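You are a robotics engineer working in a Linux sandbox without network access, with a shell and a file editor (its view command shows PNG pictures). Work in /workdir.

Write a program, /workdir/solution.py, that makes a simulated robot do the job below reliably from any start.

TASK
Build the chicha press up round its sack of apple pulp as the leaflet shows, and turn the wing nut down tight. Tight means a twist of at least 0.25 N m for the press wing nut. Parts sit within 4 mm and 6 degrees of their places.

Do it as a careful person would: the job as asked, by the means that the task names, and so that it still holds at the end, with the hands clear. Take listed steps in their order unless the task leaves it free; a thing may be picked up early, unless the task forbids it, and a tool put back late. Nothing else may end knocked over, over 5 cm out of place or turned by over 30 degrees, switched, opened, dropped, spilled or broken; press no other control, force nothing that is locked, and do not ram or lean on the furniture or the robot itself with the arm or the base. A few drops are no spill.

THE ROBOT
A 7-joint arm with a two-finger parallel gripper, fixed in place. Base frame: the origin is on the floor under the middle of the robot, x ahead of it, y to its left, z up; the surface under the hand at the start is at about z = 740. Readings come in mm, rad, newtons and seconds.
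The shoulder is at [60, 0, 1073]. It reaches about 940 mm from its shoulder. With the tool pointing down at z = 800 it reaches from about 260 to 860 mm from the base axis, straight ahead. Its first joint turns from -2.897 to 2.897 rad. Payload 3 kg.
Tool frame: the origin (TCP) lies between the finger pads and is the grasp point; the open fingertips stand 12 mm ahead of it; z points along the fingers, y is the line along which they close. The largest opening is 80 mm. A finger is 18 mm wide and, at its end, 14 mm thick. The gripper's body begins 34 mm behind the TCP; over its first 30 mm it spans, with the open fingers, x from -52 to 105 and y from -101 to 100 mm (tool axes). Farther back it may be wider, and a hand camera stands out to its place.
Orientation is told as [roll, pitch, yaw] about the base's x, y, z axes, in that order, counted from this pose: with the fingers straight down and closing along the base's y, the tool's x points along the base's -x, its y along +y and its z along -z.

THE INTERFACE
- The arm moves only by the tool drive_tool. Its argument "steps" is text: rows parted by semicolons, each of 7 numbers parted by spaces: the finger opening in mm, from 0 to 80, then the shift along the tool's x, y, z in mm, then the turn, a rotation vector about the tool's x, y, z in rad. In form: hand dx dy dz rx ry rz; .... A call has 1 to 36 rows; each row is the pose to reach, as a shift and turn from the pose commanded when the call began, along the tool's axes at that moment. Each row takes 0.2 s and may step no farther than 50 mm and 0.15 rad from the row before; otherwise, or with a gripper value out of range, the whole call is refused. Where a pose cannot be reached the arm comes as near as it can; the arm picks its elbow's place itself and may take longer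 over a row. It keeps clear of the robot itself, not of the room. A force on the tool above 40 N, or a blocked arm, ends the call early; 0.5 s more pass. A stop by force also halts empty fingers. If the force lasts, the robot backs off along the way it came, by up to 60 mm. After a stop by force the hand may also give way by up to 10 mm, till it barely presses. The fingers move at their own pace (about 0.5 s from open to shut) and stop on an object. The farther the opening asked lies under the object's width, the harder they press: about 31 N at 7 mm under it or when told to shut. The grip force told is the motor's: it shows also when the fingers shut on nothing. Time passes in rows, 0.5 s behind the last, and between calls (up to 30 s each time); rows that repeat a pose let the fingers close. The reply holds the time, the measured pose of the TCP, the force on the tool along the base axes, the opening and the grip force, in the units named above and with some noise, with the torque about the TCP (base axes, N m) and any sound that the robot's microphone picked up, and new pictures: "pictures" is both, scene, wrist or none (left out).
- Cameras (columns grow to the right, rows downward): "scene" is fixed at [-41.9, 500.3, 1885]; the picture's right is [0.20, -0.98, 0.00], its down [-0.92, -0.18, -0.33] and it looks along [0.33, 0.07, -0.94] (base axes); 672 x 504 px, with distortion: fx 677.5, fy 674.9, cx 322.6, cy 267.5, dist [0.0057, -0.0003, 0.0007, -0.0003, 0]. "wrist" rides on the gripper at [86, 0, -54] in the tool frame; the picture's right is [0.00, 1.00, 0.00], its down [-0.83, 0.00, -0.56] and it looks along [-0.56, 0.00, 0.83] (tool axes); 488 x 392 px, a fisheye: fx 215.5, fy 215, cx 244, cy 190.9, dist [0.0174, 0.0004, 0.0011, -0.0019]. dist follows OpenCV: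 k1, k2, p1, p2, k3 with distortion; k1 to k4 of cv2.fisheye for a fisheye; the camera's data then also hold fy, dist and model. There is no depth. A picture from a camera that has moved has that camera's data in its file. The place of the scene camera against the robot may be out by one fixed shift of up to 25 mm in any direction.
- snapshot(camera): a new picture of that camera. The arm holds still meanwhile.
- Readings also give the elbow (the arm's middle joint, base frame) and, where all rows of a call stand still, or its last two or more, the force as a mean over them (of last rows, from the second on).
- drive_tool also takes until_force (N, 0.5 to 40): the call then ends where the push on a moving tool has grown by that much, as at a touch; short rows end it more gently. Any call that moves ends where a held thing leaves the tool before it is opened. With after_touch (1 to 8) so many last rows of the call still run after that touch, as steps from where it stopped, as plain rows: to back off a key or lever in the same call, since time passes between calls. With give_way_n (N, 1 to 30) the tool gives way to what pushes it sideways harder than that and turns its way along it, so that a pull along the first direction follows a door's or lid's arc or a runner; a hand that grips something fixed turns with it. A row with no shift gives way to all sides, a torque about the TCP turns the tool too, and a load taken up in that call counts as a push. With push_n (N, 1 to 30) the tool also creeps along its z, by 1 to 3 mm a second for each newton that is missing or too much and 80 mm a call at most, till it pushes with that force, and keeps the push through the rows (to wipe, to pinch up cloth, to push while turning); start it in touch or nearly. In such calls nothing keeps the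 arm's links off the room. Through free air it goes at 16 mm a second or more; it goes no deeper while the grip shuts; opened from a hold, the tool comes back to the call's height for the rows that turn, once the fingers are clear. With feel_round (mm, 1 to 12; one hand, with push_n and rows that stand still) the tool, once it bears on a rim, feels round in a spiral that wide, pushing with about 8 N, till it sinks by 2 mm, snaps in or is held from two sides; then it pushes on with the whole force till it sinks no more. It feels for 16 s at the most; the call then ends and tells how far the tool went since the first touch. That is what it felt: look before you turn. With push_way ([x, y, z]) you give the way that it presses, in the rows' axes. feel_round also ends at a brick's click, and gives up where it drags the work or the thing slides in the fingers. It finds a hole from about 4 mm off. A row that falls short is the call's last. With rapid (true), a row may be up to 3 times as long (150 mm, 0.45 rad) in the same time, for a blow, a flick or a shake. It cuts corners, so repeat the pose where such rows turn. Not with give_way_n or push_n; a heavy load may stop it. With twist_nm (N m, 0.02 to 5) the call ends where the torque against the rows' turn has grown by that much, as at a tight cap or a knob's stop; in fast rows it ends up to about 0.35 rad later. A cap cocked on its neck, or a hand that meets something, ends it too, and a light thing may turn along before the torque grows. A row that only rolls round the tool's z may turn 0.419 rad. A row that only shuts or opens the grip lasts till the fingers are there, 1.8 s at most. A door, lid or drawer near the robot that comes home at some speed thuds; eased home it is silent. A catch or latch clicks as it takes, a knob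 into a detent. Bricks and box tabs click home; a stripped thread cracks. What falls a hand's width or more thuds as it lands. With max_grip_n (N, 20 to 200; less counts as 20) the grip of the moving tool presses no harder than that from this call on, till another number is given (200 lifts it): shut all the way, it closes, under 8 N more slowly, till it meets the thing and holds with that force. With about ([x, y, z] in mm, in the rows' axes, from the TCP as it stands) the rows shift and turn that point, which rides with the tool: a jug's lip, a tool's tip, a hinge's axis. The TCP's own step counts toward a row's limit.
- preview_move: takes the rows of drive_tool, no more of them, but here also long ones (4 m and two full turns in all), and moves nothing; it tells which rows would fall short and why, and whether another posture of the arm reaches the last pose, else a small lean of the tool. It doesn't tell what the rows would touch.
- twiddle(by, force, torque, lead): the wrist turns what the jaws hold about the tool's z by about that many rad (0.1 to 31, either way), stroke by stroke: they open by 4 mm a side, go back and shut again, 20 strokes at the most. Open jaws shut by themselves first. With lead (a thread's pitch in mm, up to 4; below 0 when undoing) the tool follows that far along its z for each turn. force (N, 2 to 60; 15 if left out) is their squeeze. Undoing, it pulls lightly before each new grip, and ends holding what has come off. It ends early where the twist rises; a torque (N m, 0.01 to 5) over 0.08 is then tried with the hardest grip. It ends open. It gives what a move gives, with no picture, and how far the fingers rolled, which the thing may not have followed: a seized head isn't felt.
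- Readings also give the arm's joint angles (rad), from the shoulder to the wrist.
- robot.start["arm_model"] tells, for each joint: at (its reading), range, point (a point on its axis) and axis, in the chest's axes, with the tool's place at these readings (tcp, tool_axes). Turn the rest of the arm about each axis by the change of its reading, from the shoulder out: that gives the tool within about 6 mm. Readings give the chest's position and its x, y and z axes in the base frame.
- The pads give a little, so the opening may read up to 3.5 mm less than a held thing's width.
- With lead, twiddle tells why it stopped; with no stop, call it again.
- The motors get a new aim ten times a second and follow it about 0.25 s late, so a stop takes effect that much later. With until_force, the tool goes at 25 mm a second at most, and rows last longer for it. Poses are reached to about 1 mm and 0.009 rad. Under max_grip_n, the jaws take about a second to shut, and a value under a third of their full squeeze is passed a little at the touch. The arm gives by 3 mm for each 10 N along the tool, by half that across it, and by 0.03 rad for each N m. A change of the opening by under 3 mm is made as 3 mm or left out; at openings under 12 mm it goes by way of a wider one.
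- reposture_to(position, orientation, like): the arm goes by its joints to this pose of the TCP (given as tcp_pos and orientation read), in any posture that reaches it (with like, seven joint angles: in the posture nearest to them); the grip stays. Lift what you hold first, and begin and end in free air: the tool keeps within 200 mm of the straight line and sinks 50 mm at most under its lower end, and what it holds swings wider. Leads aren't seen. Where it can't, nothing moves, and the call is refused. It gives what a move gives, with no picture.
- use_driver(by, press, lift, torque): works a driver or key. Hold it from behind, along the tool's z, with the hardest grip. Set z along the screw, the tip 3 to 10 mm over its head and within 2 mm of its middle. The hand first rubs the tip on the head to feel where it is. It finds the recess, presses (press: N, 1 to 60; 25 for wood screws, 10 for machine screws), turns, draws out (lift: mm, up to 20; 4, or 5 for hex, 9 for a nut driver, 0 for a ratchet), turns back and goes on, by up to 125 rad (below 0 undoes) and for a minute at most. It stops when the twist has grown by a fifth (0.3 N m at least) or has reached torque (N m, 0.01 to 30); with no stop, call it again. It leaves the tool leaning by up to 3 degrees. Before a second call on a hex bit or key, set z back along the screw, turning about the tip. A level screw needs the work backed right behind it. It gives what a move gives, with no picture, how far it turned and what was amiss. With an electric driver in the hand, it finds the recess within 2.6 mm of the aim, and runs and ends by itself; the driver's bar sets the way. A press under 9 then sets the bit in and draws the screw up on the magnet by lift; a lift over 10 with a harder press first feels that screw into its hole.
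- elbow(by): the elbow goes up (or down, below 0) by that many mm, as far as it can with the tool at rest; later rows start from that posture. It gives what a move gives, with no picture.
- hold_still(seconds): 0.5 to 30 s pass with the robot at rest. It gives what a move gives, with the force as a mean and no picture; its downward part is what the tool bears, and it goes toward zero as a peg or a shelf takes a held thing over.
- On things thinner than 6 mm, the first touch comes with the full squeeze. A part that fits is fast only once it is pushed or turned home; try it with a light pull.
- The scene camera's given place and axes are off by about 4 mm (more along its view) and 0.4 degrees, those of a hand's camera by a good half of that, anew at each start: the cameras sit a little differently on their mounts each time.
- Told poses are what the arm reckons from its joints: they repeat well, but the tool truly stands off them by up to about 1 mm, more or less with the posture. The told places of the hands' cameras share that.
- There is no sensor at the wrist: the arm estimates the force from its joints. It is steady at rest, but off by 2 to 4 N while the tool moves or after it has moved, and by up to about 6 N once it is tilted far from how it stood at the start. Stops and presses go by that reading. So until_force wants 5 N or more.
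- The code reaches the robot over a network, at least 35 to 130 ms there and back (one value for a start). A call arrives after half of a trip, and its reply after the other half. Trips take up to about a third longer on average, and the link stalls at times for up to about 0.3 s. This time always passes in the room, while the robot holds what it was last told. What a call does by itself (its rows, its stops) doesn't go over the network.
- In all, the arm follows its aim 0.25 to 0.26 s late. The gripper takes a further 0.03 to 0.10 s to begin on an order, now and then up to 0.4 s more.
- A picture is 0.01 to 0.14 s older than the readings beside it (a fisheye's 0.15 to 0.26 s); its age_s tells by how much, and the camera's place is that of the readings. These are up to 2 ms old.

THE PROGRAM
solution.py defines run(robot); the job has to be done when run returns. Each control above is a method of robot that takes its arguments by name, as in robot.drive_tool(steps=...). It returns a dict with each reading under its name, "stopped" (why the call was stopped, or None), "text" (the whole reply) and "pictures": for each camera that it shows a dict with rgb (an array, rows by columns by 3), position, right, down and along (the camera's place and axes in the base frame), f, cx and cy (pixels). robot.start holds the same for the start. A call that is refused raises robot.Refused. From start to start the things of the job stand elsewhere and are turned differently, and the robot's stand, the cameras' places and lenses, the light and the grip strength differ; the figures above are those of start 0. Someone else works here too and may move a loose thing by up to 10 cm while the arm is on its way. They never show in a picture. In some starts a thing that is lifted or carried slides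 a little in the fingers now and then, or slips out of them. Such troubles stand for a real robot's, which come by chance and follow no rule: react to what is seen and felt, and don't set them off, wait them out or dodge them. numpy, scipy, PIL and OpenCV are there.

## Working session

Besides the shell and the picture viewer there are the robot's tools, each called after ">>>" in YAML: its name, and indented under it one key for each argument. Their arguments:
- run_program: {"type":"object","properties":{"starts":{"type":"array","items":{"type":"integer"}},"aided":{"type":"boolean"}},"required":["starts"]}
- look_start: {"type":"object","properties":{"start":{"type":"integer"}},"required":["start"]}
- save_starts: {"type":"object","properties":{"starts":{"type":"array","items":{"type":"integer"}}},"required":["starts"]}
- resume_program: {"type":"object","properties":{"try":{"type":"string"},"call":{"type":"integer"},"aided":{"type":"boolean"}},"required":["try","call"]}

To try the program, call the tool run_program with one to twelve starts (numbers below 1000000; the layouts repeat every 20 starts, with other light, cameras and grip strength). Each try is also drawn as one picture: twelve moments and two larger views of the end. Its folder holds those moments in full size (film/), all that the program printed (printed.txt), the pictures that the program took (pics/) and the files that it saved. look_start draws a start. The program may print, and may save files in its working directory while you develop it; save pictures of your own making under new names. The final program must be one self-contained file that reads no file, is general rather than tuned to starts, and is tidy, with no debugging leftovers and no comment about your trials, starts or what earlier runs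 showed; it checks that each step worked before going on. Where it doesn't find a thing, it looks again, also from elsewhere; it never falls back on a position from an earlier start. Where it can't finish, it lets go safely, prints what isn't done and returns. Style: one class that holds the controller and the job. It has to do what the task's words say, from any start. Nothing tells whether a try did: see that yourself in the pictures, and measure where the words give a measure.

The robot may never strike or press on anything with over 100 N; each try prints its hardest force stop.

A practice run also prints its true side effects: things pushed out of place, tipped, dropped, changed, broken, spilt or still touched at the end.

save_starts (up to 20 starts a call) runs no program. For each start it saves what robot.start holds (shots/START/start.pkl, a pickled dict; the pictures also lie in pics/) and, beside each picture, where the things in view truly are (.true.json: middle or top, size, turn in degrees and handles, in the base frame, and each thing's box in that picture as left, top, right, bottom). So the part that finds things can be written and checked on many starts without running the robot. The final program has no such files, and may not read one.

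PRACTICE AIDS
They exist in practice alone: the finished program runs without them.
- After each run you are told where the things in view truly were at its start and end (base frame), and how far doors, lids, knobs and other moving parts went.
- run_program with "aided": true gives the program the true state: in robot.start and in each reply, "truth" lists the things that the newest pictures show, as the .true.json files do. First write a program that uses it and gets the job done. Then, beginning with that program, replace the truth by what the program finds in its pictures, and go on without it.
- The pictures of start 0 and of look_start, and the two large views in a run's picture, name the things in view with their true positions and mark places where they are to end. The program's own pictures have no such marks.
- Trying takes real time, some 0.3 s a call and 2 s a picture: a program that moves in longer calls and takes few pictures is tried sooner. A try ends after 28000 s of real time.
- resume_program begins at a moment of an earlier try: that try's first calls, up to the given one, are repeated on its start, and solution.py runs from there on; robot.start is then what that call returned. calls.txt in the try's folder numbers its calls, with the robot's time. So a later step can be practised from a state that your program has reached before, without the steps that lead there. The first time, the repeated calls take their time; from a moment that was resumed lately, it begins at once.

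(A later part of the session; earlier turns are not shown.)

>>> run_program:
  starts: [60,61,62,83,64,85,66,67,88,69,90,72]
  aided: true

```text
start 60: the program ran to its end; ended at 1189 s after 507 calls; force stops 0; side effects: none; picture: runs/027_start60/film.png
truly, at the start (base frame, mm): oak stave middle [205.0, 477.0, 797.0], turned -48.0 degrees; oak stave middle [403.0, 654.0, 797.0], turned -103.0 degrees; oak stave middle [273.0, 801.0, 797.0], turned -46.0 degrees; oak stave middle [312.0, 705.0, 797.0], turned -132.0 degrees; oak stave middle [433.0, 579.0, 797.0], turned -78.0 degrees; oak stave middle [226.0, 760.0, 797.0], turned 136.0 degrees; oak stave middle [167.0, 357.0, 797.0], turned 107.0 degrees; oak stave middle [369.0, 690.0, 797.0], turned -172.0 degrees; oak stave middle [172.0, 428.0, 757.0], turned 44.0 degrees; oak stave middle [157.0, 839.0, 797.0], turned -129.0 degrees; iron hoop middle [692.0, 358.0, 749.0], turned 15.0 degrees; half plate middle [300.0, 341.0, 755.0], turned -81.0 degrees; press block middle [545.0, 474.0, 762.0], turned -73.0 degrees; half plate middle [392.0, 191.0, 755.0], turned 124.0 degrees; press block middle [420.0, 410.0, 762.0], turned 161.0 degrees; thrust washer middle [188.0, 418.0, 746.0], turned 127.0 degrees
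truly, at the end (base frame, mm): oak stave middle [268.0, 524.0, 847.0], turned 63.0 degrees; oak stave middle [335.0, 558.0, 847.0], turned -9.0 degrees; oak stave middle [280.0, 450.0, 847.0], turned -45.0 degrees; oak stave middle [388.0, 505.0, 847.0], turned -81.0 degrees; oak stave middle [296.0, 551.0, 847.0], turned 26.0 degrees; oak stave middle [262.0, 485.0, 847.0], turned 99.0 degrees; oak stave middle [370.0, 540.0, 847.0], turned -45.0 degrees; oak stave middle [428.0, 661.0, 745.0], turned 45.0 degrees; oak stave middle [354.0, 438.0, 847.0], turned 26.0 degrees; oak stave middle [315.0, 432.0, 847.0], turned -9.0 degrees; iron hoop middle [692.0, 358.0, 749.0], turned 15.0 degrees; half plate middle [300.0, 341.0, 755.0], turned -81.0 degrees; press block middle [545.0, 474.0, 762.0], turned -73.0 degrees; half plate middle [392.0, 191.0, 755.0], turned 124.0 degrees; press block middle [420.0, 410.0, 762.0], turned 161.0 degrees; thrust washer middle [188.0, 418.0, 746.0], turned 127.0 degrees
Trying again: the stave did not get through (stopped in row 4: the held thing left the tool; the commanded pose is now the measured one).
Trying again: the stave did not get through (stopped in row 4: the held thing left the tool; the commanded pose is now the measured one).
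Trying again: the stave can be neither taken nor pushed free.
Trying again: the stave can be neither taken nor pushed free.
Trying again: the stave can be neither taken nor pushed free.
Trying again: the stave can be neither taken nor pushed free.
Trying again: the stave can be neither taken nor pushed free.
Trying again: the stave can be neither taken nor pushed free.
Trying again: the stave can be neither taken nor pushed free.
Trying again: the stave can be neither taken nor pushed free.
Trying again: the stave can be neither taken nor pushed free.
Trying again: the stave can be neither taken nor pushed free.
Trying again: the stave can be neither taken nor pushed free.
Trying again: the stave can be neither taken nor pushed free.
Trying again: the stave can be neither taken nor pushed free.
Giving up: a stave could not be put in its place.
Not done: the wing nut is not tight. Parts not in place: stave, hoop, plate, plate, block, block, washer, nut.

start 61: the program ran to its end; ended at 976 s after 500 calls; force stops 0; side effects: none; picture: runs/027_start61/film.png
truly, at the start (base frame, mm): oak stave middle [371.0, 574.0, 797.0], turned 6.0 degrees; oak stave middle [395.0, 154.0, 797.0], turned 130.0 degrees; oak stave middle [428.0, 592.0, 797.0], turned 7.0 degrees; oak stave middle [509.0, 371.0, 797.0], turned 28.0 degrees; oak stave middle [434.0, 285.0, 797.0], turned 88.0 degrees; oak stave middle [619.0, 561.0, 797.0], turned -51.0 degrees; oak stave middle [398.0, 328.0, 797.0], turned 69.0 degrees; oak stave middle [341.0, 475.0, 797.0], turned -91.0 degrees; oak stave middle [678.0, 346.0, 797.0], turned 172.0 degrees; oak stave middle [731.0, 570.0, 797.0], turned -57.0 degrees; iron hoop middle [674.0, -149.0, 749.0], turned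 128.0 degrees; half plate middle [471.0, 44.0, 755.0], turned 43.0 degrees; press block middle [788.0, 203.0, 762.0], turned 113.0 degrees; half plate middle [435.0, -152.0, 755.0], turned -82.0 degrees; press block middle [356.0, -135.0, 762.0], turned -161.0 degrees; thrust washer middle [622.0, 30.0, 746.0], turned 13.0 degrees
truly, at the end (base frame, mm): oak stave middle [644.0, 220.0, 847.0], turned -90.0 degrees; oak stave middle [631.0, 257.0, 847.0], turned -54.0 degrees; oak stave middle [600.0, 280.0, 848.0], turned 162.0 degrees; oak stave middle [529.0, 257.0, 847.0], turned -126.0 degrees; oak stave middle [632.0, 182.0, 847.0], turned -126.0 degrees; oak stave middle [517.0, 220.0, 847.0], turned -90.0 degrees; oak stave middle [561.0, 281.0, 847.0], turned 18.0 degrees; oak stave middle [529.0, 183.0, 847.0], turned -54.0 degrees; iron hoop middle [579.0, 221.0, 899.0], turned 99.0 degrees; half plate middle [552.0, 220.0, 880.0], turned 90.0 degrees; press block middle [581.0, 241.0, 911.0], turned 90.0 degrees; half plate middle [609.0, 220.0, 880.0], turned -90.0 degrees; press block middle [583.0, 198.0, 911.0], turned -90.0 degrees; thrust washer middle [581.0, 219.0, 940.0], turned -19.0 degrees; press wing nut middle [580.0, 220.0, 960.0], turned -124.0 degrees; stave rack middle [550.0, 420.0, 753.0], turned -90.0 degrees
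The press is built and its wing nut is tight.

start 62: the program ran to its end; ended at 1494 s after 1013 calls; force stops 0; side effects: none; picture: runs/027_start62/film.png
truly, at the start (base frame, mm): oak stave middle [407.0, 426.0, 797.0], turned -151.0 degrees; oak stave middle [404.0, 532.0, 797.0], turned 60.0 degrees; oak stave middle [564.0, 597.0, 797.0], turned 146.0 degrees; oak stave middle [645.0, 352.0, 797.0], turned 169.0 degrees; oak stave middle [699.0, 339.0, 797.0], turned 126.0 degrees; oak stave middle [586.0, 354.0, 797.0], turned 155.0 degrees; oak stave middle [412.0, 343.0, 797.0], turned -57.0 degrees; oak stave middle [770.0, 496.0, 797.0], turned 149.0 degrees; oak stave middle [498.0, 354.0, 797.0], turned -26.0 degrees; oak stave middle [698.0, 570.0, 797.0], turned 93.0 degrees; iron hoop middle [863.0, -137.0, 749.0], turned 116.0 degrees; half plate middle [553.0, -108.0, 755.0], turned 99.0 degrees; press block middle [474.0, 116.0, 762.0], turned 129.0 degrees; half plate middle [506.0, -246.0, 755.0], turned 150.0 degrees; press block middle [801.0, 231.0, 762.0], turned 137.0 degrees; thrust washer middle [759.0, 50.0, 746.0], turned 83.0 degrees
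truly, at the end (base frame, mm): oak stave middle [578.0, 257.0, 847.0], turned 54.0 degrees; oak stave middle [610.0, 280.0, 847.0], turned -162.0 degrees; oak stave middle [681.0, 257.0, 847.0], turned 126.0 degrees; oak stave middle [681.0, 183.0, 847.0], turned -126.0 degrees; oak stave middle [566.0, 220.0, 847.0], turned 90.0 degrees; oak stave middle [693.0, 220.0, 847.0], turned 90.0 degrees; oak stave middle [579.0, 183.0, 847.0], turned 126.0 degrees; iron hoop middle [628.0, 220.0, 898.0], turned -138.0 degrees; half plate middle [602.0, 220.0, 880.0], turned 89.0 degrees; press block middle [629.0, 241.0, 911.0], turned 90.0 degrees; half plate middle [660.0, 219.0, 880.0], turned -90.0 degrees; press block middle [630.0, 198.0, 911.0], turned 90.0 degrees; thrust washer middle [629.0, 220.0, 940.0], turned -171.0 degrees; press wing nut middle [630.0, 220.0, 960.0], turned -130.0 degrees; stave rack middle [600.0, 420.0, 753.0], turned -90.0 degrees; stave rack middle [600.0, 510.0, 753.0], turned -90.0 degrees
The press is built and its wing nut is tight.

start 83: the program ran to its end; ended at 1234 s after 601 calls; force stops 0; side effects: none; picture: runs/027_start83/film.png
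truly, at the start (base frame, mm): oak stave middle [271.0, 569.0, 797.0], turned 157.0 degrees; oak stave middle [424.0, 367.0, 797.0], turned -166.0 degrees; oak stave middle [642.0, 562.0, 797.0], turned -4.0 degrees; oak stave middle [256.0, 492.0, 797.0], turned 133.0 degrees; oak stave middle [637.0, 398.0, 797.0], turned 19.0 degrees; oak stave middle [254.0, 357.0, 797.0], turned 106.0 degrees; oak stave middle [240.0, 294.0, 797.0], turned -81.0 degrees; oak stave middle [265.0, 534.0, 797.0], turned 3.0 degrees; oak stave middle [334.0, 369.0, 797.0], turned -162.0 degrees; oak stave middle [406.0, 567.0, 797.0], turned 173.0 degrees; iron hoop middle [475.0, -158.0, 749.0], turned -79.0 degrees; half plate middle [464.0, 70.0, 755.0], turned -26.0 degrees; press block middle [693.0, -26.0, 762.0], turned 163.0 degrees; half plate middle [295.0, -238.0, 755.0], turned 84.0 degrees; press block middle [604.0, 98.0, 762.0], turned 138.0 degrees; thrust washer middle [321.0, 289.0, 746.0], turned 4.0 degrees
truly, at the end (base frame, mm): oak stave middle [429.0, 183.0, 848.0], turned -54.0 degrees; oak stave middle [531.0, 257.0, 848.0], turned 126.0 degrees; oak stave middle [544.0, 220.0, 847.0], turned 90.0 degrees; oak stave middle [460.0, 160.0, 847.0], turned -18.0 degrees; oak stave middle [499.0, 280.0, 848.0], turned 162.0 degrees; oak stave middle [417.0, 220.0, 847.0], turned -90.0 degrees; iron hoop middle [481.0, 220.0, 899.0], turned -47.0 degrees; half plate middle [453.0, 220.0, 880.0], turned 90.0 degrees; press block middle [480.0, 200.0, 911.0], turned -90.0 degrees; half plate middle [509.0, 220.0, 880.0], turned -90.0 degrees; press block middle [479.0, 241.0, 911.0], turned 90.0 degrees; thrust washer middle [480.0, 220.0, 940.0], turned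 64.0 degrees; press wing nut middle [480.0, 220.0, 960.0], turned -119.0 degrees; stave rack middle [450.0, 420.0, 753.0], turned -90.0 degrees; stave rack middle [450.0, 510.0, 753.0], turned -90.0 degrees
Trying again: the stave did not get through (stopped in row 4: the held thing left the tool; the commanded pose is now the measured one).
The press is built and its wing nut is tight.

start 64: the program ran to its end; ended at 1202 s after 709 calls; force stops 1, the hardest at 40 N; side effects: none; picture: runs/027_start64/film.png
truly, at the start (base frame, mm): oak stave middle [659.0, 368.0, 797.0], turned 74.0 degrees; oak stave middle [357.0, 434.0, 797.0], turned 107.0 degrees; oak stave middle [341.0, 309.0, 797.0], turned 44.0 degrees; oak stave middle [687.0, 234.0, 797.0], turned -135.0 degrees; oak stave middle [425.0, 429.0, 797.0], turned -6.0 degrees; oak stave middle [681.0, 540.0, 797.0], turned -24.0 degrees; oak stave middle [528.0, 686.0, 797.0], turned -17.0 degrees; oak stave middle [320.0, 539.0, 797.0], turned -16.0 degrees; oak stave middle [391.0, 360.0, 797.0], turned 82.0 degrees; oak stave middle [296.0, 592.0, 797.0], turned 55.0 degrees; iron hoop middle [704.0, -101.0, 749.0], turned -122.0 degrees; half plate middle [385.0, 150.0, 755.0], turned -116.0 degrees; press block middle [715.0, 122.0, 762.0], turned 53.0 degrees; half plate middle [449.0, -164.0, 755.0], turned -92.0 degrees; press block middle [550.0, 123.0, 762.0], turned -93.0 degrees; thrust washer middle [386.0, 279.0, 746.0], turned 20.0 degrees
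truly, at the end (base frame, mm): oak stave middle [511.0, 380.0, 847.0], turned -162.0 degrees; oak stave middle [479.0, 357.0, 847.0], turned 54.0 degrees; oak stave middle [581.0, 283.0, 847.0], turned 54.0 degrees; oak stave middle [593.0, 320.0, 847.0], turned -90.0 degrees; oak stave middle [581.0, 358.0, 847.0], turned -54.0 degrees; oak stave middle [466.0, 320.0, 847.0], turned -89.0 degrees; oak stave middle [550.0, 260.0, 847.0], turned 18.0 degrees; oak stave middle [478.0, 282.0, 847.0], turned 126.0 degrees; oak stave middle [550.0, 380.0, 847.0], turned 162.0 degrees; oak stave middle [510.0, 259.0, 847.0], turned -18.0 degrees; iron hoop middle [529.0, 319.0, 899.0], turned -81.0 degrees; half plate middle [503.0, 320.0, 880.0], turned 90.0 degrees; press block middle [530.0, 299.0, 911.0], turned 90.0 degrees; half plate middle [559.0, 320.0, 880.0], turned -90.0 degrees; press block middle [531.0, 341.0, 911.0], turned -90.0 degrees; thrust washer middle [531.0, 320.0, 940.0], turned 100.0 degrees
The press is built and its wing nut is tight.

start 85: the program ran to its end; ended at 1119 s after 529 calls; force stops 0; side effects: none; picture: runs/027_start85/film.png
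truly, at the start (base frame, mm): oak stave middle [3.0, 535.0, 797.0], turned -21.0 degrees; oak stave middle [102.0, 406.0, 797.0], turned 118.0 degrees; oak stave middle [239.0, 462.0, 797.0], turned -124.0 degrees; oak stave middle [386.0, 593.0, 797.0], turned 138.0 degrees; oak stave middle [49.0, 486.0, 797.0], turned 47.0 degrees; oak stave middle [415.0, 551.0, 797.0], turned 123.0 degrees; oak stave middle [191.0, 420.0, 797.0], turned 125.0 degrees; oak stave middle [137.0, 713.0, 756.0], turned 139.0 degrees; oak stave middle [70.0, 592.0, 797.0], turned -73.0 degrees; oak stave middle [288.0, 728.0, 797.0], turned 46.0 degrees; iron hoop middle [769.0, 357.0, 749.0], turned 24.0 degrees; half plate middle [554.0, 300.0, 755.0], turned 136.0 degrees; press block middle [645.0, 499.0, 762.0], turned 151.0 degrees; half plate middle [675.0, 5.0, 755.0], turned 134.0 degrees; press block middle [567.0, 429.0, 762.0], turned -135.0 degrees; thrust washer middle [367.0, 230.0, 746.0], turned -69.0 degrees
truly, at the end (base frame, mm): oak stave middle [459.0, 434.0, 847.0], turned -81.0 degrees; oak stave middle [406.0, 487.0, 847.0], turned -8.0 degrees; oak stave middle [351.0, 379.0, 847.0], turned -45.0 degrees; oak stave middle [441.0, 469.0, 847.0], turned -45.0 degrees; oak stave middle [386.0, 361.0, 847.0], turned -9.0 degrees; oak stave middle [333.0, 414.0, 847.0], turned -81.0 degrees; iron hoop middle [395.0, 423.0, 898.0], turned 78.0 degrees; half plate middle [376.0, 404.0, 880.0], turned 135.0 degrees; press block middle [413.0, 410.0, 911.0], turned -45.0 degrees; half plate middle [417.0, 444.0, 880.0], turned -45.0 degrees; press block middle [382.0, 438.0, 911.0], turned -45.0 degrees; thrust washer middle [396.0, 423.0, 940.0], turned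 121.0 degrees; press wing nut middle [396.0, 424.0, 960.0], turned -95.0 degrees; stave rack middle [233.0, 544.0, 753.0], turned -45.0 degrees; stave rack middle [170.0, 608.0, 753.0], turned -45.0 degrees; leaflet middle [507.0, 767.0, 873.0], turned -52.0 degrees
The press is built and its wing nut is tight.

start 66: the program ran to its end; ended at 1573 s after 1051 calls; force stops 0; side effects: none; picture: runs/027_start66/film.png
truly, at the start (base frame, mm): oak stave middle [466.0, 398.0, 797.0], turned -61.0 degrees; oak stave middle [674.0, 379.0, 797.0], turned -68.0 degrees; oak stave middle [466.0, 610.0, 797.0], turned -171.0 degrees; oak stave middle [659.0, 158.0, 797.0], turned 170.0 degrees; oak stave middle [647.0, 130.0, 797.0], turned -5.0 degrees; oak stave middle [370.0, 302.0, 797.0], turned 59.0 degrees; oak stave middle [384.0, 517.0, 797.0], turned -179.0 degrees; oak stave middle [724.0, 302.0, 797.0], turned -152.0 degrees; oak stave middle [396.0, 622.0, 797.0], turned -69.0 degrees; oak stave middle [718.0, 340.0, 797.0], turned -32.0 degrees; iron hoop middle [647.0, -194.0, 749.0], turned -167.0 degrees; half plate middle [464.0, 45.0, 755.0], turned -89.0 degrees; press block middle [800.0, 299.0, 762.0], turned -114.0 degrees; half plate middle [403.0, -115.0, 755.0], turned 79.0 degrees; press block middle [628.0, -33.0, 762.0], turned -11.0 degrees; thrust washer middle [642.0, 69.0, 746.0], turned -39.0 degrees
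truly, at the end (base frame, mm): oak stave middle [529.0, 307.0, 847.0], turned -126.0 degrees; oak stave middle [600.0, 330.0, 847.0], turned 162.0 degrees; oak stave middle [560.0, 209.0, 847.0], turned 162.0 degrees; oak stave middle [560.0, 330.0, 847.0], turned 17.0 degrees; oak stave middle [516.0, 270.0, 848.0], turned 90.0 degrees; oak stave middle [529.0, 233.0, 848.0], turned 126.0 degrees; oak stave middle [632.0, 307.0, 847.0], turned -54.0 degrees; oak stave middle [644.0, 270.0, 847.0], turned 90.0 degrees; iron hoop middle [579.0, 270.0, 899.0], turned 61.0 degrees; half plate middle [552.0, 270.0, 880.0], turned 90.0 degrees; press block middle [580.0, 291.0, 911.0], turned 90.0 degrees; half plate middle [609.0, 270.0, 880.0], turned -90.0 degrees; press block middle [584.0, 249.0, 911.0], turned 90.0 degrees; thrust washer middle [581.0, 270.0, 940.0], turned 68.0 degrees; press wing nut middle [580.0, 270.0, 960.0], turned -119.0 degrees; stave rack middle [550.0, 470.0, 753.0], turned -90.0 degrees
Trying again: a block does not sit in its place.
The press is built and its wing nut is tight.

start 67: the program ran to its end; ended at 1196 s after 568 calls; force stops 0; side effects: none; picture: runs/027_start67/film.png
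truly, at the start (base frame, mm): oak stave middle [268.0, 343.0, 797.0], turned -154.0 degrees; oak stave middle [315.0, 295.0, 797.0], turned -19.0 degrees; oak stave middle [345.0, 390.0, 797.0], turned -41.0 degrees; oak stave middle [636.0, 601.0, 797.0], turned -111.0 degrees; oak stave middle [587.0, 227.0, 797.0], turned 90.0 degrees; oak stave middle [253.0, 559.0, 797.0], turned 177.0 degrees; oak stave middle [273.0, 603.0, 797.0], turned 62.0 degrees; oak stave middle [412.0, 611.0, 797.0], turned 178.0 degrees; oak stave middle [645.0, 467.0, 797.0], turned 20.0 degrees; oak stave middle [569.0, 391.0, 797.0], turned -128.0 degrees; iron hoop middle [614.0, -134.0, 749.0], turned 2.0 degrees; half plate middle [316.0, 172.0, 755.0], turned 134.0 degrees; press block middle [557.0, 29.0, 762.0], turned 40.0 degrees; half plate middle [444.0, -149.0, 755.0], turned 117.0 degrees; press block middle [645.0, 77.0, 762.0], turned 24.0 degrees; thrust washer middle [699.0, 252.0, 746.0], turned -42.0 degrees
truly, at the end (base frame, mm): oak stave middle [532.0, 233.0, 847.0], turned -126.0 degrees; oak stave middle [531.0, 307.0, 847.0], turned 126.0 degrees; oak stave middle [544.0, 270.0, 847.0], turned -90.0 degrees; oak stave middle [417.0, 270.0, 847.0], turned 90.0 degrees; oak stave middle [460.0, 330.0, 847.0], turned -162.0 degrees; oak stave middle [429.0, 232.0, 847.0], turned 125.0 degrees; oak stave middle [460.0, 210.0, 847.0], turned -18.0 degrees; oak stave middle [429.0, 307.0, 847.0], turned 54.0 degrees; oak stave middle [500.0, 331.0, 847.0], turned -17.0 degrees; iron hoop middle [479.0, 270.0, 898.0], turned 43.0 degrees; half plate middle [452.0, 270.0, 880.0], turned 90.0 degrees; press block middle [480.0, 292.0, 911.0], turned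 -90.0 degrees; half plate middle [508.0, 270.0, 880.0], turned -90.0 degrees; press block middle [479.0, 249.0, 911.0], turned 90.0 degrees; thrust washer middle [480.0, 269.0, 940.0], turned 82.0 degrees; press wing nut middle [480.0, 270.0, 960.0], turned -116.0 degrees
Trying again: the arm did not get to its goal (stopped in row 7: the held thing left the tool; the commanded pose is now the measured one).
The press is built and its wing nut is tight.

start 88: the program ran to its end; ended at 2576 s after 1029 calls; force stops 0; side effects: press stave7 on the floor; picture: runs/027_start88/film.png
truly, at the start (base frame, mm): oak stave middle [237.0, 519.0, 797.0], turned -82.0 degrees; oak stave middle [377.0, 761.0, 797.0], turned 3.0 degrees; oak stave middle [266.0, 340.0, 797.0], turned -51.0 degrees; oak stave middle [37.0, 542.0, 797.0], turned 85.0 degrees; oak stave middle [379.0, 666.0, 797.0], turned 93.0 degrees; oak stave middle [284.0, 772.0, 797.0], turned -129.0 degrees; oak stave middle [323.0, 804.0, 797.0], turned 16.0 degrees; oak stave middle [154.0, 420.0, 797.0], turned 169.0 degrees; oak stave middle [58.0, 653.0, 797.0], turned 42.0 degrees; oak stave middle [133.0, 725.0, 797.0], turned 148.0 degrees; iron hoop middle [698.0, 242.0, 749.0], turned 39.0 degrees; half plate middle [475.0, 185.0, 755.0], turned 36.0 degrees; press block middle [626.0, 545.0, 762.0], turned 141.0 degrees; half plate middle [571.0, 111.0, 755.0], turned -55.0 degrees; press block middle [636.0, 408.0, 762.0], turned 71.0 degrees; thrust washer middle [301.0, 397.0, 746.0], turned -82.0 degrees
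truly, at the end (base frame, mm): oak stave middle [339.0, 524.0, 847.0], turned -117.0 degrees; oak stave middle [406.0, 558.0, 847.0], turned 171.0 degrees; oak stave middle [425.0, 439.0, 847.0], turned -153.0 degrees; oak stave middle [351.0, 450.0, 847.0], turned -45.0 degrees; oak stave middle [367.0, 551.0, 847.0], turned 27.0 degrees; oak stave middle [441.0, 540.0, 847.0], turned -45.0 degrees; oak stave middle [459.0, 505.0, 847.0], turned 99.0 degrees; oak stave middle [-124.0, 372.0, 15.0], turned -77.0 degrees; oak stave middle [386.0, 433.0, 847.0], turned -9.0 degrees; oak stave middle [333.0, 485.0, 847.0], turned -82.0 degrees; iron hoop middle [698.0, 242.0, 749.0], turned 39.0 degrees; half plate middle [475.0, 185.0, 755.0], turned 36.0 degrees; press block middle [626.0, 545.0, 762.0], turned 141.0 degrees; half plate middle [571.0, 111.0, 755.0], turned -55.0 degrees; press block middle [636.0, 408.0, 762.0], turned 71.0 degrees; thrust washer middle [301.0, 397.0, 746.0], turned -82.0 degrees
Trying again: the arm did not get to its goal (stopped in row 8: the held thing left the tool; the commanded pose is now the measured one).
Trying again: the stave is not where it was.
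Trying again: the stave is not where it was.
Giving up: a stave is nowhere to be found.
Not done: the wing nut is not tight. Parts not in place: stave, hoop, plate, plate, block, block, washer, nut.

start 69: the program ran to its end; ended at 1853 s after 1180 calls; force stops 0; side effects: none; picture: runs/027_start69/film.png
truly, at the start (base frame, mm): oak stave middle [353.0, -404.0, 784.0], turned -90.0 degrees; oak stave middle [443.0, -456.0, 797.0], turned 51.0 degrees; oak stave middle [374.0, -309.0, 797.0], turned 146.0 degrees; oak stave middle [555.0, -339.0, 797.0], turned 160.0 degrees; oak stave middle [640.0, -682.0, 797.0], turned 116.0 degrees; oak stave middle [436.0, -660.0, 797.0], turned 96.0 degrees; oak stave middle [439.0, -352.0, 797.0], turned 3.0 degrees; oak stave middle [691.0, -569.0, 797.0], turned 86.0 degrees; oak stave middle [464.0, -531.0, 797.0], turned 92.0 degrees; oak stave middle [409.0, -378.0, 745.0], turned -155.0 degrees; iron hoop middle [-135.0, -608.0, 749.0], turned 78.0 degrees; half plate middle [200.0, -381.0, 755.0], turned -175.0 degrees; press block middle [301.0, -688.0, 762.0], turned -99.0 degrees; half plate middle [94.0, -587.0, 755.0], turned 88.0 degrees; press block middle [186.0, -697.0, 762.0], turned -62.0 degrees; thrust washer middle [21.0, -371.0, 746.0], turned 44.0 degrees
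truly, at the end (base frame, mm): oak stave middle [260.0, -510.0, 847.0], turned -108.0 degrees; oak stave middle [381.0, -511.0, 847.0], turned -72.0 degrees; oak stave middle [282.0, -582.0, 847.0], turned -36.0 degrees; oak stave middle [358.0, -479.0, 847.0], turned 144.0 degrees; oak stave middle [320.0, -466.0, 847.0], turned 180.0 degrees; oak stave middle [283.0, -479.0, 847.0], turned 36.0 degrees; oak stave middle [260.0, -550.0, 847.0], turned 108.0 degrees; iron hoop middle [320.0, -530.0, 898.0], turned 110.0 degrees; half plate middle [320.0, -503.0, 880.0], turned 0.0 degrees; press block middle [298.0, -530.0, 911.0], turned -180.0 degrees; half plate middle [320.0, -558.0, 880.0], turned -180.0 degrees; press block middle [341.0, -529.0, 911.0], turned 0.0 degrees; thrust washer middle [320.0, -531.0, 940.0], turned -139.0 degrees; press wing nut middle [320.0, -530.0, 960.0], turned 148.0 degrees; stave rack middle [520.0, -500.0, 753.0], turned -180.0 degrees; stave rack middle [610.0, -500.0, 753.0], turned -180.0 degrees
Trying again: the arm did not get to its goal (stopped in row 12: the held thing left the tool; the commanded pose is now the measured one).
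Trying again: the stave is not where it was.
The press is built and its wing nut is tight.

start 90: the program ran to its end; ended at 1848 s after 1167 calls; force stops 1, the hardest at 40 N; side effects: none; picture: runs/027_start90/film.png
truly, at the start (base frame, mm): oak stave middle [340.0, 385.0, 797.0], turned -76.0 degrees; oak stave middle [626.0, 532.0, 797.0], turned 166.0 degrees; oak stave middle [388.0, 357.0, 797.0], turned -21.0 degrees; oak stave middle [355.0, 230.0, 797.0], turned -150.0 degrees; oak stave middle [298.0, 320.0, 797.0], turned 142.0 degrees; oak stave middle [299.0, 229.0, 797.0], turned 102.0 degrees; oak stave middle [653.0, 412.0, 797.0], turned 72.0 degrees; oak stave middle [342.0, 325.0, 797.0], turned -87.0 degrees; oak stave middle [540.0, 636.0, 797.0], turned -111.0 degrees; oak stave middle [683.0, 238.0, 756.0], turned 78.0 degrees; iron hoop middle [575.0, -114.0, 749.0], turned -92.0 degrees; half plate middle [355.0, 35.0, 755.0], turned 6.0 degrees; press block middle [653.0, 171.0, 762.0], turned 106.0 degrees; half plate middle [361.0, -203.0, 755.0], turned -20.0 degrees; press block middle [721.0, 65.0, 762.0], turned 42.0 degrees; thrust washer middle [528.0, 43.0, 746.0], turned 36.0 degrees
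truly, at the end (base frame, mm): oak stave middle [460.0, 330.0, 847.0], turned 18.0 degrees; oak stave middle [428.0, 307.0, 847.0], turned -126.0 degrees; oak stave middle [532.0, 233.0, 847.0], turned 54.0 degrees; oak stave middle [461.0, 209.0, 847.0], turned -18.0 degrees; oak stave middle [500.0, 210.0, 847.0], turned 18.0 degrees; iron hoop middle [479.0, 269.0, 899.0], turned 51.0 degrees; half plate middle [452.0, 270.0, 880.0], turned 90.0 degrees; press block middle [479.0, 291.0, 911.0], turned 90.0 degrees; half plate middle [508.0, 271.0, 880.0], turned -90.0 degrees; press block middle [479.0, 249.0, 911.0], turned 91.0 degrees; thrust washer middle [479.0, 271.0, 940.0], turned -153.0 degrees; press wing nut middle [480.0, 270.0, 960.0], turned 68.0 degrees; stave rack middle [450.0, 470.0, 753.0], turned -90.0 degrees; stave rack middle [450.0, 560.0, 753.0], turned -90.0 degrees; leaflet middle [795.0, 479.0, 873.0], turned -84.0 degrees
Trying again: a stave does not sit in its place.
Trying again: the stave did not get through (stopped in row 7: the force on the tool changed by as much as was asked; the commanded pose now lies on the row's line, as far along as the tool got).
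The press is built and its wing nut is tight.

start 72: the program ran to its end; ended at 1202 s after 570 calls; force stops 0; side effects: none; picture: runs/027_start72/film.png
truly, at the start (base frame, mm): oak stave middle [85.0, 628.0, 797.0], turned 130.0 degrees; oak stave middle [175.0, 330.0, 797.0], turned 45.0 degrees; oak stave middle [238.0, 350.0, 797.0], turned 59.0 degrees; oak stave middle [64.0, 448.0, 797.0], turned 55.0 degrees; oak stave middle [392.0, 568.0, 797.0], turned 174.0 degrees; oak stave middle [199.0, 423.0, 797.0], turned 88.0 degrees; oak stave middle [254.0, 769.0, 797.0], turned -144.0 degrees; oak stave middle [339.0, 552.0, 797.0], turned 138.0 degrees; oak stave middle [233.0, 454.0, 797.0], turned 105.0 degrees; oak stave middle [23.0, 525.0, 797.0], turned 79.0 degrees; iron hoop middle [722.0, 220.0, 749.0], turned 42.0 degrees; half plate middle [396.0, 254.0, 755.0], turned 163.0 degrees; press block middle [566.0, 450.0, 762.0], turned -139.0 degrees; half plate middle [603.0, 30.0, 755.0], turned -28.0 degrees; press block middle [485.0, 346.0, 762.0], turned -48.0 degrees; thrust washer middle [453.0, 134.0, 746.0], turned 76.0 degrees
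truly, at the end (base frame, mm): oak stave middle [386.0, 362.0, 847.0], turned 171.0 degrees; oak stave middle [441.0, 469.0, 847.0], turned 134.0 degrees; oak stave middle [351.0, 380.0, 848.0], turned -46.0 degrees; oak stave middle [367.0, 480.0, 847.0], turned -153.0 degrees; oak stave middle [459.0, 434.0, 847.0], turned 100.0 degrees; oak stave middle [406.0, 487.0, 847.0], turned -9.0 degrees; oak stave middle [452.0, 395.0, 847.0], turned 63.0 degrees; iron hoop middle [398.0, 426.0, 899.0], turned -174.0 degrees; half plate middle [377.0, 406.0, 880.0], turned 135.0 degrees; press block middle [381.0, 439.0, 911.0], turned -45.0 degrees; half plate middle [416.0, 445.0, 880.0], turned -44.0 degrees; press block middle [412.0, 411.0, 911.0], turned 135.0 degrees; thrust washer middle [396.0, 426.0, 940.0], turned -172.0 degrees; press wing nut middle [396.0, 424.0, 960.0], turned -95.0 degrees; stave rack middle [233.0, 544.0, 753.0], turned -45.0 degrees; leaflet middle [471.0, 765.0, 873.0], turned -43.0 degrees
The press is built and its wing nut is tight.
```

```bash
cd /workdir; cat > lg.sh <<'E'
grep -n "" runs/$1/log.txt | grep -v "seat fit [a-z]* True\|track \[\|posture\|hold \[\|held at\|   open \|nut spin\|wings off\|examine\|as much as was ask\|rested" | cut -c1-${2:-200}
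E
bash lg.sh 027_start60 | head -120
```

```text
1:press [325.  494.9 740. ] -134.9 mount [-0.7 -0.4  2.4] call 33
2: inspect [171.7 428.  758.3] before: missing washer:1 | low [('stave', 0.79, array([172., 428., 758.]))]
3:   -> missing  | low [('stave', 0.82, array([172., 428., 760.]))] call 42
4:scanned, missing  | low [('stave', 0.82, array([172., 428., 760.]))] call 42 cpu 41
5:PICK stave [204.6 476.  797.5]  cost 0.3 w32 open 45 tilt 8/8 drop 0 call 42 t 109.3 cpu 42
14:   put True call 60  true [('stave', array([-0.3,  0.3, -0.5]), 63.0, 0)]
16:   seated, calls 1  true [('stave', array([-0.3,  0.3, -0.5]), 63.0, 0)]
17:PICK stave [433.1 578.9 797.5]  cost 5.6 w32 open 45 tilt 15/15 drop 13 call 61 t 147.0 cpu 46
25:   put True call 81  true [('stave', array([-0.1, -0.5, -0.5]), 26.0, 0)]
27:   seated, calls 1  true [('stave', array([-0.1, -0.5, -0.5]), 26.0, 0)]
28:PICK stave [402.7 653.2 797.5]  cost 5.2 w32 open 45 tilt 8/8 drop 13 call 82 t 181.5 cpu 50
38:   put True call 99  true [('stave', array([ 0.2,  0.3, -0.5]), -9.0, 0)]
40:   seated, calls 1  true [('stave', array([ 0.2,  0.3, -0.5]), -9.0, 0)]
43:PICK stave [368.8 690.  797.5]  cost 5.1 w32 open 45 tilt 8/8 drop 13 call 102 t 219.2 cpu 53
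46:     call 110 drive_tool stopped in row 4: the held thing left the tool; the commanded pose is  [] F [-2.2, 1.0, -0.7]
47:  !! pick the stave did not get through (stopped in row 4: the held thing left the tool; the commanded pose is now the measured one) | call 110
48:RECOVER held True 0.0 at [367.8 690.3 905.7] call 110
49: inspect [367.8 690.3 770. ] before: missing stave:1 | low [('stave', 0.82, array([172., 428., 760.]))]
50:   -> missing  | low [('stave', 0.82, array([172., 428., 760.]))] call 120
51:PICK stave [166.5 356.9 797.5]  cost 5.1 w32 open 45 tilt 8/8 drop 13 call 120 t 258.9 cpu 60
59:   put True call 141  true [('stave', array([ 0.2,  0.1, -0.5]), -45.0, 0)]
61:   seated, calls 1  true [('stave', array([ 0.2,  0.1, -0.5]), -45.0, 0)]
62:PICK stave [311.8 704.9 797.5]  cost 5.1 w32 open 45 tilt 8/8 drop 13 call 142 t 304.0 cpu 64
70:   put True call 160  true [('stave', array([ 0.3,  0.1, -0.5]), -81.0, 0)]
72:   seated, calls 1  true [('stave', array([ 0.3,  0.1, -0.5]), -81.0, 0)]
73:PICK stave [225.9 759.3 797.5]  cost 5.1 w32 open 45 tilt 8/8 drop 13 call 161 t 337.1 cpu 68
82:   put True call 179  true [('stave', array([-0.3,  0.1, -0.5]), 99.0, 0)]
84:   seated, calls 1  true [('stave', array([-0.3,  0.1, -0.5]), 99.0, 0)]
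85:PICK stave [272.5 800.4 797.5]  cost 6.1 w32 open 45 tilt 22/22 drop 13 call 180 t 371.4 cpu 71
88:     call 187 drive_tool stopped in row 4: the held thing left the tool; the commanded pose is  [] F [-1.1, 1.8, -1.1]
89:  !! pick the stave did not get through (stopped in row 4: the held thing left the tool; the commanded pose is now the measured one) | call 187
90:RECOVER held True 0.0 at [270.  798.7 891.5] call 187
91: inspect [270.  798.7 770. ] before: missing stave:1 | low [('stave', 0.82, array([172., 428., 760.]))]
92:   -> missing  | low [('stave', 0.82, array([172., 428., 760.]))] call 196
93:PICK stave [266.4 800.4 797.5]  cost 6.2 w32 open 45 tilt 22/22 drop 13 call 196 t 404.8 cpu 77
101:   put True call 214  true [('stave', array([-0.1,  0. , -0.5]), -45.0, 0)]
103:   seated, calls 1  true [('stave', array([-0.1,  0. , -0.5]), -45.0, 0)]
104:PICK stave [157.3 839.1 797.5]  cost 6.9 w11 open 24 tilt 45/45 drop 0 call 215 t 437.6 cpu 78
113:   put True call 232  true [('stave', array([-0.1, -0.2, -0.5]), -9.0, 0)]
114: survey press 233
126:   -> press: open 9 missing  | low [('stave', 0.82, array([172., 428., 760.]))] call 243
127:   seated, calls 11  true [('stave', array([-0.1, -0.2, -0.5]), -9.0, 0)]
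128:PICK stave [172.3 427.5 760.1]  cost 12.7 w32 open 45 tilt 30/60 drop 13 call 243 t 492.9 cpu 81
137:   put True call 263  true [('stave', array([ 0.1, -0.4, -0.5]), 26.0, 180)]
139:   seated, calls 1  true [('stave', array([ 0.1, -0.4, -0.5]), 26.0, 180)]
140:RECOVER held False 37.1 at [358.7 429.5 966.1] call 264
141: survey press 265
152:   -> press: open 8 missing  | low [] call 276
153: inspect [358.7 429.5 770. ] before: missing  | low []
154:   -> missing  | low [] call 284
155:RECOVER held False 79.9 at [ 387.   468.8 1014.9] call 284
156: survey press 285
167:   -> press: open 8 missing  | low [] call 295
168: inspect [387.  468.8 770. ] before: missing  | low []
169:   -> missing  | low [] call 303
170:RECOVER held False 79.9 at [405.2 487.3 965. ] call 303
171: survey press 304
182:   -> press: open 8 missing  | low [] call 314
183: inspect [405.2 487.3 770. ] before: missing  | low []
184:   -> missing  | low [] call 322
185:RECOVER held False 79.9 at [416.2 498.3 941.4] call 322
186: survey press 323
197:   -> press: open 8 missing  | low [] call 333
198: inspect [416.2 498.3 770. ] before: missing  | low []
199:   -> missing  | low [] call 341
200:RECOVER held False 79.9 at [424.  511.4 940.4] call 341
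201: survey press 342
214:   -> press: open 8 missing  | low [] call 352
215: inspect [424.  511.4 770. ] before: missing  | low []
218:   -> missing  | low [] call 360
221:RECOVER held False 79.9 at [ 424.4  514.3 1049.6] call 362
222: survey press 363
233:   -> press: open 8 missing  | low [] call 373
234: inspect [424.4 514.3 770. ] before: missing  | low []
235:   -> missing  | low [] call 381
236:RECOVER held False 79.9 at [432.1 527.1 941.3] call 381
237: survey press 382
248:   -> press: open 8 missing  | low [] call 392
249: inspect [432.1 527.1 770. ] before: missing  | low []
252:   -> missing  | low [] call 400
255:RECOVER held False 79.9 at [ 434.8  528.8 1049.5] call 402
256: survey press 403
267:   -> press: open 8 missing  | low [] call 413
268: inspect [434.8 528.8 770. ] before: missing  | low []
269:   -> missing  | low [] call 421
271:RECOVER held False 79.9 at [ 438.   531.  1049.3] call 423
272: survey press 424
283:   -> press: open 8 missing  | low [] call 434
284: inspect [438. 531. 770.] before: missing  | low []
285:   -> missing  | low [] call 442
287:RECOVER held False 79.9 at [ 439.6  533.9 1050. ] call 444
288: survey press 445
299:   -> press: open 8 missing  | low [] call 455
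300: inspect [439.6 533.9 770. ] before: missing  | low []
301:   -> missing  | low [] call 463
303:RECOVER held False 79.9 at [ 441.8  535.8 1049.8] call 465
304: survey press 466
315:   -> press: open 8 missing  | low [] call 476
316: inspect [441.8 535.8 770. ] before: missing  | low []
317:   -> missing  | low [] call 484
319:RECOVER held False 79.9 at [ 445.   538.9 1049.9] call 486
320: survey press 487
331:   -> press: open 8 missing  | low [] call 497
332: inspect [445.  538.9 770. ] before: missing  | low []
333:   -> missing  | low [] call 505
336:END 507 1188.8 cpu 330
```

```bash
cd /workdir && bash lg.sh 027_start88 220 | head -130
```

```text
1:press [396.4 495.1 740. ] -134.9 mount [-2.6  0.8 -2. ] call 33
2: inspect [323.3 803.8 797.5] before: missing  | low [('stave', 0.57, array([323., 804., 798.])), ('plate', 0.6, array([475., 185., 756.])), ('plate', 0.57, array([571., 111., 755.]))]
4:   -> missing  | low [('plate', 0.6, array([475., 185., 756.])), ('plate', 0.57, array([571., 111., 755.]))] call 42
5: inspect [475.4 185.  755.5] before: missing  | low [('plate', 0.6, array([475., 185., 756.])), ('plate', 0.57, array([571., 111., 755.]))]
6:   -> missing  | low [('plate', 0.57, array([571., 111., 755.]))] call 50
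7: inspect [571.4 111.5 755.5] before: missing  | low [('plate', 0.57, array([571., 111., 755.]))]
9:   -> missing  | low [] call 58
10:scanned, missing  | low [] call 58 cpu 34
13:PICK stave [238.1 519.2 797.5]  cost 0.2 w32 open 45 tilt 8/8 drop 0 call 60 t 152.3 cpu 35
24:   put True call 76  true [('stave', array([-0.8,  0.1, -0.5]), -117.0, 0)]
26:   seated, calls 1  true [('stave', array([-0.8,  0.1, -0.5]), -117.0, 0)]
29:PICK stave [380.  665.3 797.5]  cost 5.6 w32 open 45 tilt 15/15 drop 13 call 79 t 189.0 cpu 39
37:   put True call 99  true [('stave', array([-0.5, -0.7, -0.5]), 27.0, 0)]
39:   seated, calls 1  true [('stave', array([-0.5, -0.7, -0.5]), 27.0, 0)]
40:PICK stave [266.4 339.6 797.5]  cost 5.6 w32 open 45 tilt 8/8 drop 13 call 100 t 227.8 cpu 42
45:     call 112 drive_tool stopped in row 8: the held thing left the tool; the commanded pose is  ['heard: thud'] F [-0.9, 0.7, -1.7]
46:  !! travel the arm did not get to its goal (stopped in row 8: the held thing left the tool; the commanded pose is now the measured one) | call 112
47:  !! put the arm did not get to its goal (stopped in row 8: the held thing left the tool; the commanded pose is now the measured one) | call 112
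48:RECOVER held True 0.0 at [ 317.6  421.3 1065.7] call 112
49:     call 113 drive_tool None ['heard: thud, thud'] F [-0.9, 1.2, -0.7]
50: survey press 113
54:   -> press: open 15 missing stave:1 | low [] call 123
55:   UNKNOWN stave (array([233., 395., 745.]), 'press frame', array([186.3, -45. ,   5. ]), -137.0, 90)
56:   UNKNOWN stave (array([-124.,  372.,   15.]), 'press frame', array([ 454.7, -281.4, -725. ]), -77.0, 90)
57: inspect [317.6 421.3 770. ] before: missing stave:1 | low []
58:   -> missing stave:1 | low [] call 131
59:   UNKNOWN stave (array([-124.,  372.,   15.]), 'press frame', array([ 454.7, -281.4, -725. ]), -77.0, 90)
61: inspect [195.5 575.8 779. ] before: missing stave:1 | low []
62:   -> missing stave:1 | low [] call 159
63:   UNKNOWN stave (array([-124.,  372.,   15.]), 'press frame', array([ 454.7, -281.4, -725. ]), -77.0, 90)
64: inspect [489.9 190.7 772.8] before: missing stave:1 | low []
65:   -> missing stave:1 | low [] call 167
66:   UNKNOWN stave (array([-124.,  372.,   15.]), 'press frame', array([ 454.7, -281.4, -725. ]), -77.0, 90)
67: inspect [249.4 720.1 768.5] before: missing stave:1 | low []
70:   -> missing stave:1 | low [] call 175
71:   UNKNOWN stave (array([-124.,  372.,   15.]), 'press frame', array([ 454.7, -281.4, -725. ]), -77.0, 90)
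72: inspect [117. 636. 780.] before: missing stave:1 | low []
75:   -> missing stave:1 | low [] call 183
76:   UNKNOWN stave (array([-124.,  372.,   15.]), 'press frame', array([ 454.7, -281.4, -725. ]), -77.0, 90)
77: inspect [609.   99.4 770. ] before: missing stave:1 | low []
78:   -> missing stave:1 | low [] call 191
79:   UNKNOWN stave (array([-124.,  372.,   15.]), 'press frame', array([ 454.7, -281.4, -725. ]), -77.0, 90)
80: inspect [127.7 551.4 770. ] before: missing stave:1 | low []
82:   -> missing stave:1 | low [] call 199
83:   UNKNOWN stave (array([-124.,  372.,   15.]), 'press frame', array([ 454.7, -281.4, -725. ]), -77.0, 90)
84: inspect [262.2 360.6 770. ] before: missing stave:1 | low []
85:   -> missing stave:1 | low [] call 207
86:   UNKNOWN stave (array([-124.,  372.,   15.]), 'press frame', array([ 454.7, -281.4, -725. ]), -77.0, 90)
87:scanned, missing stave:1 | low [] call 207 cpu 97
88: survey press 207
93:   -> press: open 15 missing stave:1 | low [] call 217
94:   UNKNOWN stave (array([-124.,  372.,   15.]), 'press frame', array([ 454.7, -281.4, -725. ]), -77.0, 90)
95:PICK stave [377.7 760.7 797.5]  cost 6.2 w32 open 45 tilt 15/15 drop 11 call 217 t 518.8 cpu 111
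103:   put True call 236  true [('stave', array([-0.3,  0.2, -0.5]), 171.0, 0)]
105:   seated, calls 1  true [('stave', array([-0.3,  0.2, -0.5]), 171.0, 0)]
107: inspect [242.  390.3 750.4] before: missing stave:1 | low []
108:   -> missing stave:1 | low [] call 272
109:   UNKNOWN stave (array([-124.,  372.,   15.]), 'press frame', array([ 454.7, -281.4, -725. ]), -77.0, 90)
110: inspect [311.4 720.1 752.5] before: missing stave:1 | low []
113:   -> missing stave:1 | low [] call 280
114:   UNKNOWN stave (array([-124.,  372.,   15.]), 'press frame', array([ 454.7, -281.4, -725. ]), -77.0, 90)
115: inspect [609.   99.4 770. ] before: missing stave:1 | low []
118:   -> missing stave:1 | low [] call 288
119:   UNKNOWN stave (array([-124.,  372.,   15.]), 'press frame', array([ 454.7, -281.4, -725. ]), -77.0, 90)
120: inspect [453.3 226.5 770. ] before: missing stave:1 | low []
121:   -> missing stave:1 | low [] call 296
122:   UNKNOWN stave (array([-124.,  372.,   15.]), 'press frame', array([ 454.7, -281.4, -725. ]), -77.0, 90)
123: inspect [176.8 883.8 770. ] before: missing stave:1 | low []
125:   -> missing stave:1 | low [] call 304
126:   UNKNOWN stave (array([-124.,  372.,   15.]), 'press frame', array([ 454.7, -281.4, -725. ]), -77.0, 90)
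127:scanned, missing stave:1 | low [] call 304 cpu 141
128: survey press 304
133:   -> press: open 14 missing stave:1 | low [] call 314
134:   UNKNOWN stave (array([-124.,  372.,   15.]), 'press frame', array([ 454.7, -281.4, -725. ]), -77.0, 90)
135:PICK stave [284.5 772.4 797.5]  cost 7.2 w11 open 24 tilt 45/45 drop 0 call 314 t 768.6 cpu 151
138:   way out [15.  0.  0.]
146:   put True call 331  true [('stave', array([-0.3, -0.1, -0.5]), -45.0, 0)]
148:   seated, calls 1  true [('stave', array([-0.3, -0.1, -0.5]), -45.0, 0)]
151: inspect [223.7 602.5 779. ] before: missing stave:1 | low []
153:   -> missing stave:1 | low [] call 361
154:   UNKNOWN stave (array([-124.,  372.,   15.]), 'press frame', array([ 454.7, -281.4, -725. ]), -77.0, 90)
155: inspect [251.7 719.8 758.2] before: missing stave:1 | low []
156:   -> missing stave:1 | low [] call 369
157:   UNKNOWN stave (array([-124.,  372.,   15.]), 'press frame', array([ 454.7, -281.4, -725. ]), -77.0, 90)
158: inspect [117.2 585.5 767.6] before: missing stave:1 | low []
159:   -> missing stave:1 | low [] call 377
160:   UNKNOWN stave (array([-124.,  372.,   15.]), 'press frame', array([ 454.7, -281.4, -725. ]), -77.0, 90)
161: inspect [176.8 883.8 770. ] before: missing stave:1 | low []
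162:   -> missing stave:1 | low [] call 385
163:   UNKNOWN stave (array([-124.,  372.,   15.]), 'press frame', array([ 454.7, -281.4, -725. ]), -77.0, 90)
164: inspect [453.3 226.5 770. ] before: missing stave:1 | low []
168:   -> missing stave:1 | low [] call 393
169:   UNKNOWN stave (array([-124.,  372.,   15.]), 'press frame', array([ 454.7, -281.4, -725. ]), -77.0, 90)
170: inspect [609.   99.4 770. ] before: missing stave:1 | low []
175:   -> missing stave:1 | low [] call 401
176:   UNKNOWN stave (array([-124.,  372.,   15.]), 'press frame', array([ 454.7, -281.4, -725. ]), -77.0, 90)
177:scanned, missing stave:1 | low [] call 401 cpu 186
178: survey press 401
189:   -> press: open 13 missing stave:1 | low [] call 411
190:   UNKNOWN stave (array([-124.,  372.,   15.]), 'press frame', array([ 454.7, -281.4, -725. ]), -77.0, 90)
191:PICK stave [323.4 803.8 797.5]  cost 7.1 w32 open 45 tilt 30/30 drop 11 call 411 t 1001.4 cpu 194
201:   put True call 430  true [('stave', array([-0.1, -0.1, -0.5]), 99.0, 0)]
203:   seated, calls 1  true [('stave', array([-0.1, -0.1, -0.5]), 99.0, 0)]
206: inspect [196.7 575.5 778.7] before: missing stave:1 | low []
208:   -> missing stave:1 | low [] call 460
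209:   UNKNOWN stave (array([-124.,  372.,   15.]), 'press frame', array([ 454.7, -281.4, -725. ]), -77.0, 90)
210: inspect [280.4 635.8 768. ] before: missing stave:1 | low []
211:   -> missing stave:1 | low [] call 468
212:   UNKNOWN stave (array([-124.,  372.,   15.]), 'press frame', array([ 454.7, -281.4, -725. ]), -77.0, 90)
213: inspect [785.6 276.3 770. ] before: missing stave:1 | low []
214:   -> missing stave:1 | low [] call 476
215:   UNKNOWN stave (array([-124.,  372.,   15.]), 'press frame', array([ 454.7, -281.4, -725. ]), -77.0, 90)
216: inspect [  0.2 706.8 770. ] before: missing stave:1 | low []
218:   -> missing  | low [('stave', 0.68, array([156., 588., 764.]))] call 484
219:   UNKNOWN stave (array([-124.,  372.,   15.]), 'press frame', array([ 454.7, -281.4, -725. ]), -77.0, 90)
220:scanned, missing  | low [('stave', 0.68, array([156., 588., 764.]))] call 484 cpu 219
221:PICK stave [134.  724.4 797.5]  cost 5.1 w32 open 45 tilt 8/8 drop 13 call 484 t 1172.3 cpu 223
229:   put True call 507  true [('stave', array([-0.7, -0.1, -0.5]), -82.0, 0)]
231:   seated, calls 1  true [('stave', array([-0.7, -0.1, -0.5]), -82.0, 0)]
232:PICK stave [ 37.3 541.2 797.5]  cost 5.1 w32 open 45 tilt 8/8 drop 13 call 508 t 1224.1 cpu 228
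240:   put True call 529  true [('stave', array([-0.6, -0.2, -0.5]), -45.0, 0)]
242:   seated, calls 1  true [('stave', array([-0.6, -0.2, -0.5]), -45.0, 0)]
243:PICK stave [ 59.  652.6 797.5]  cost 5.1 w32 open 45 tilt 8/8 drop 13 call 530 t 1265.5 cpu 231
251:   put True call 545  true [('stave', array([-0.6,  0.6, -0.5]), -9.0, 0)]
253:   seated, calls 1  true [('stave', array([-0.6,  0.6, -0.5]), -9.0, 0)]
254:PICK stave [234.3 394.4 745.5] park cost 9.2 w32 open 45 tilt 45/45 drop 0 call 546 t 1296.7 cpu 236
262:   put True call 561  true [('stave', array([-0.4,  0.9, -0.5]), -162.0, 0)]
263:PICK stave [376.4 275.1 797.5]  cost 5.1 w32 open 45 tilt 8/8 drop 13 call 561 t 1327.8 cpu 241
271:   put True call 578  true [('stave', array([-0.3,  0.4, -0.5]), -153.0, 0)]
273:   seated, calls 1  true [('stave', array([-0.3,  0.4, -0.5]), -153.0, 0)]
```

```bash
cd /workdir && cat o1.txt o2.txt | wc -l; grep -h '^!!' o1.txt o2.txt | cut -c1-220
```

```text
140
!! 35 stave lay2 #5 up[-0. -1.  0.] at[ -67. -108.] gap6 r714 | block PARK(1 w22 t0,0 z1 144s) stave STUCK
!! 47 nut lay11 #16 up[0. 0. 1.] at[111.  34.] gap1 r451 | nut STUCK
!! 54 nut lay14 #16 up[-0.  1. -0.] at[-134.   62.] gap2 r737 | nut SHOVE([-54. -72.] tilt 22 51s) nut STUCK
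!! 68 nut lay9 #16 up[0. 0. 1.] at[-92. -91.] gap4 r713 | nut STUCK
!! 17 washer lay9 #15 up[0. 0. 1.] at[-140.  -53.] gap14 r739 | washer STUCK
!! 25 stave lay18 #4 up[ 1. -0.  0.] at[-136.  -26.] gap7 r695 | block PARK(0 w22 t0,0 z1 28s) stave SHOVE([   2. -110.] tilt 22 35s) stave SHOVE([  1. -40.] tilt 34 31s) stave STUCK
!! 33 nut lay4 #16 up[ 0.  0. -1.] at[118.  21.] gap5 r461 | nut STUCK
!! 61 nut lay2 #16 up[0. 0. 1.] at[-141.  -68.] gap7 r765 | nut STUCK
```

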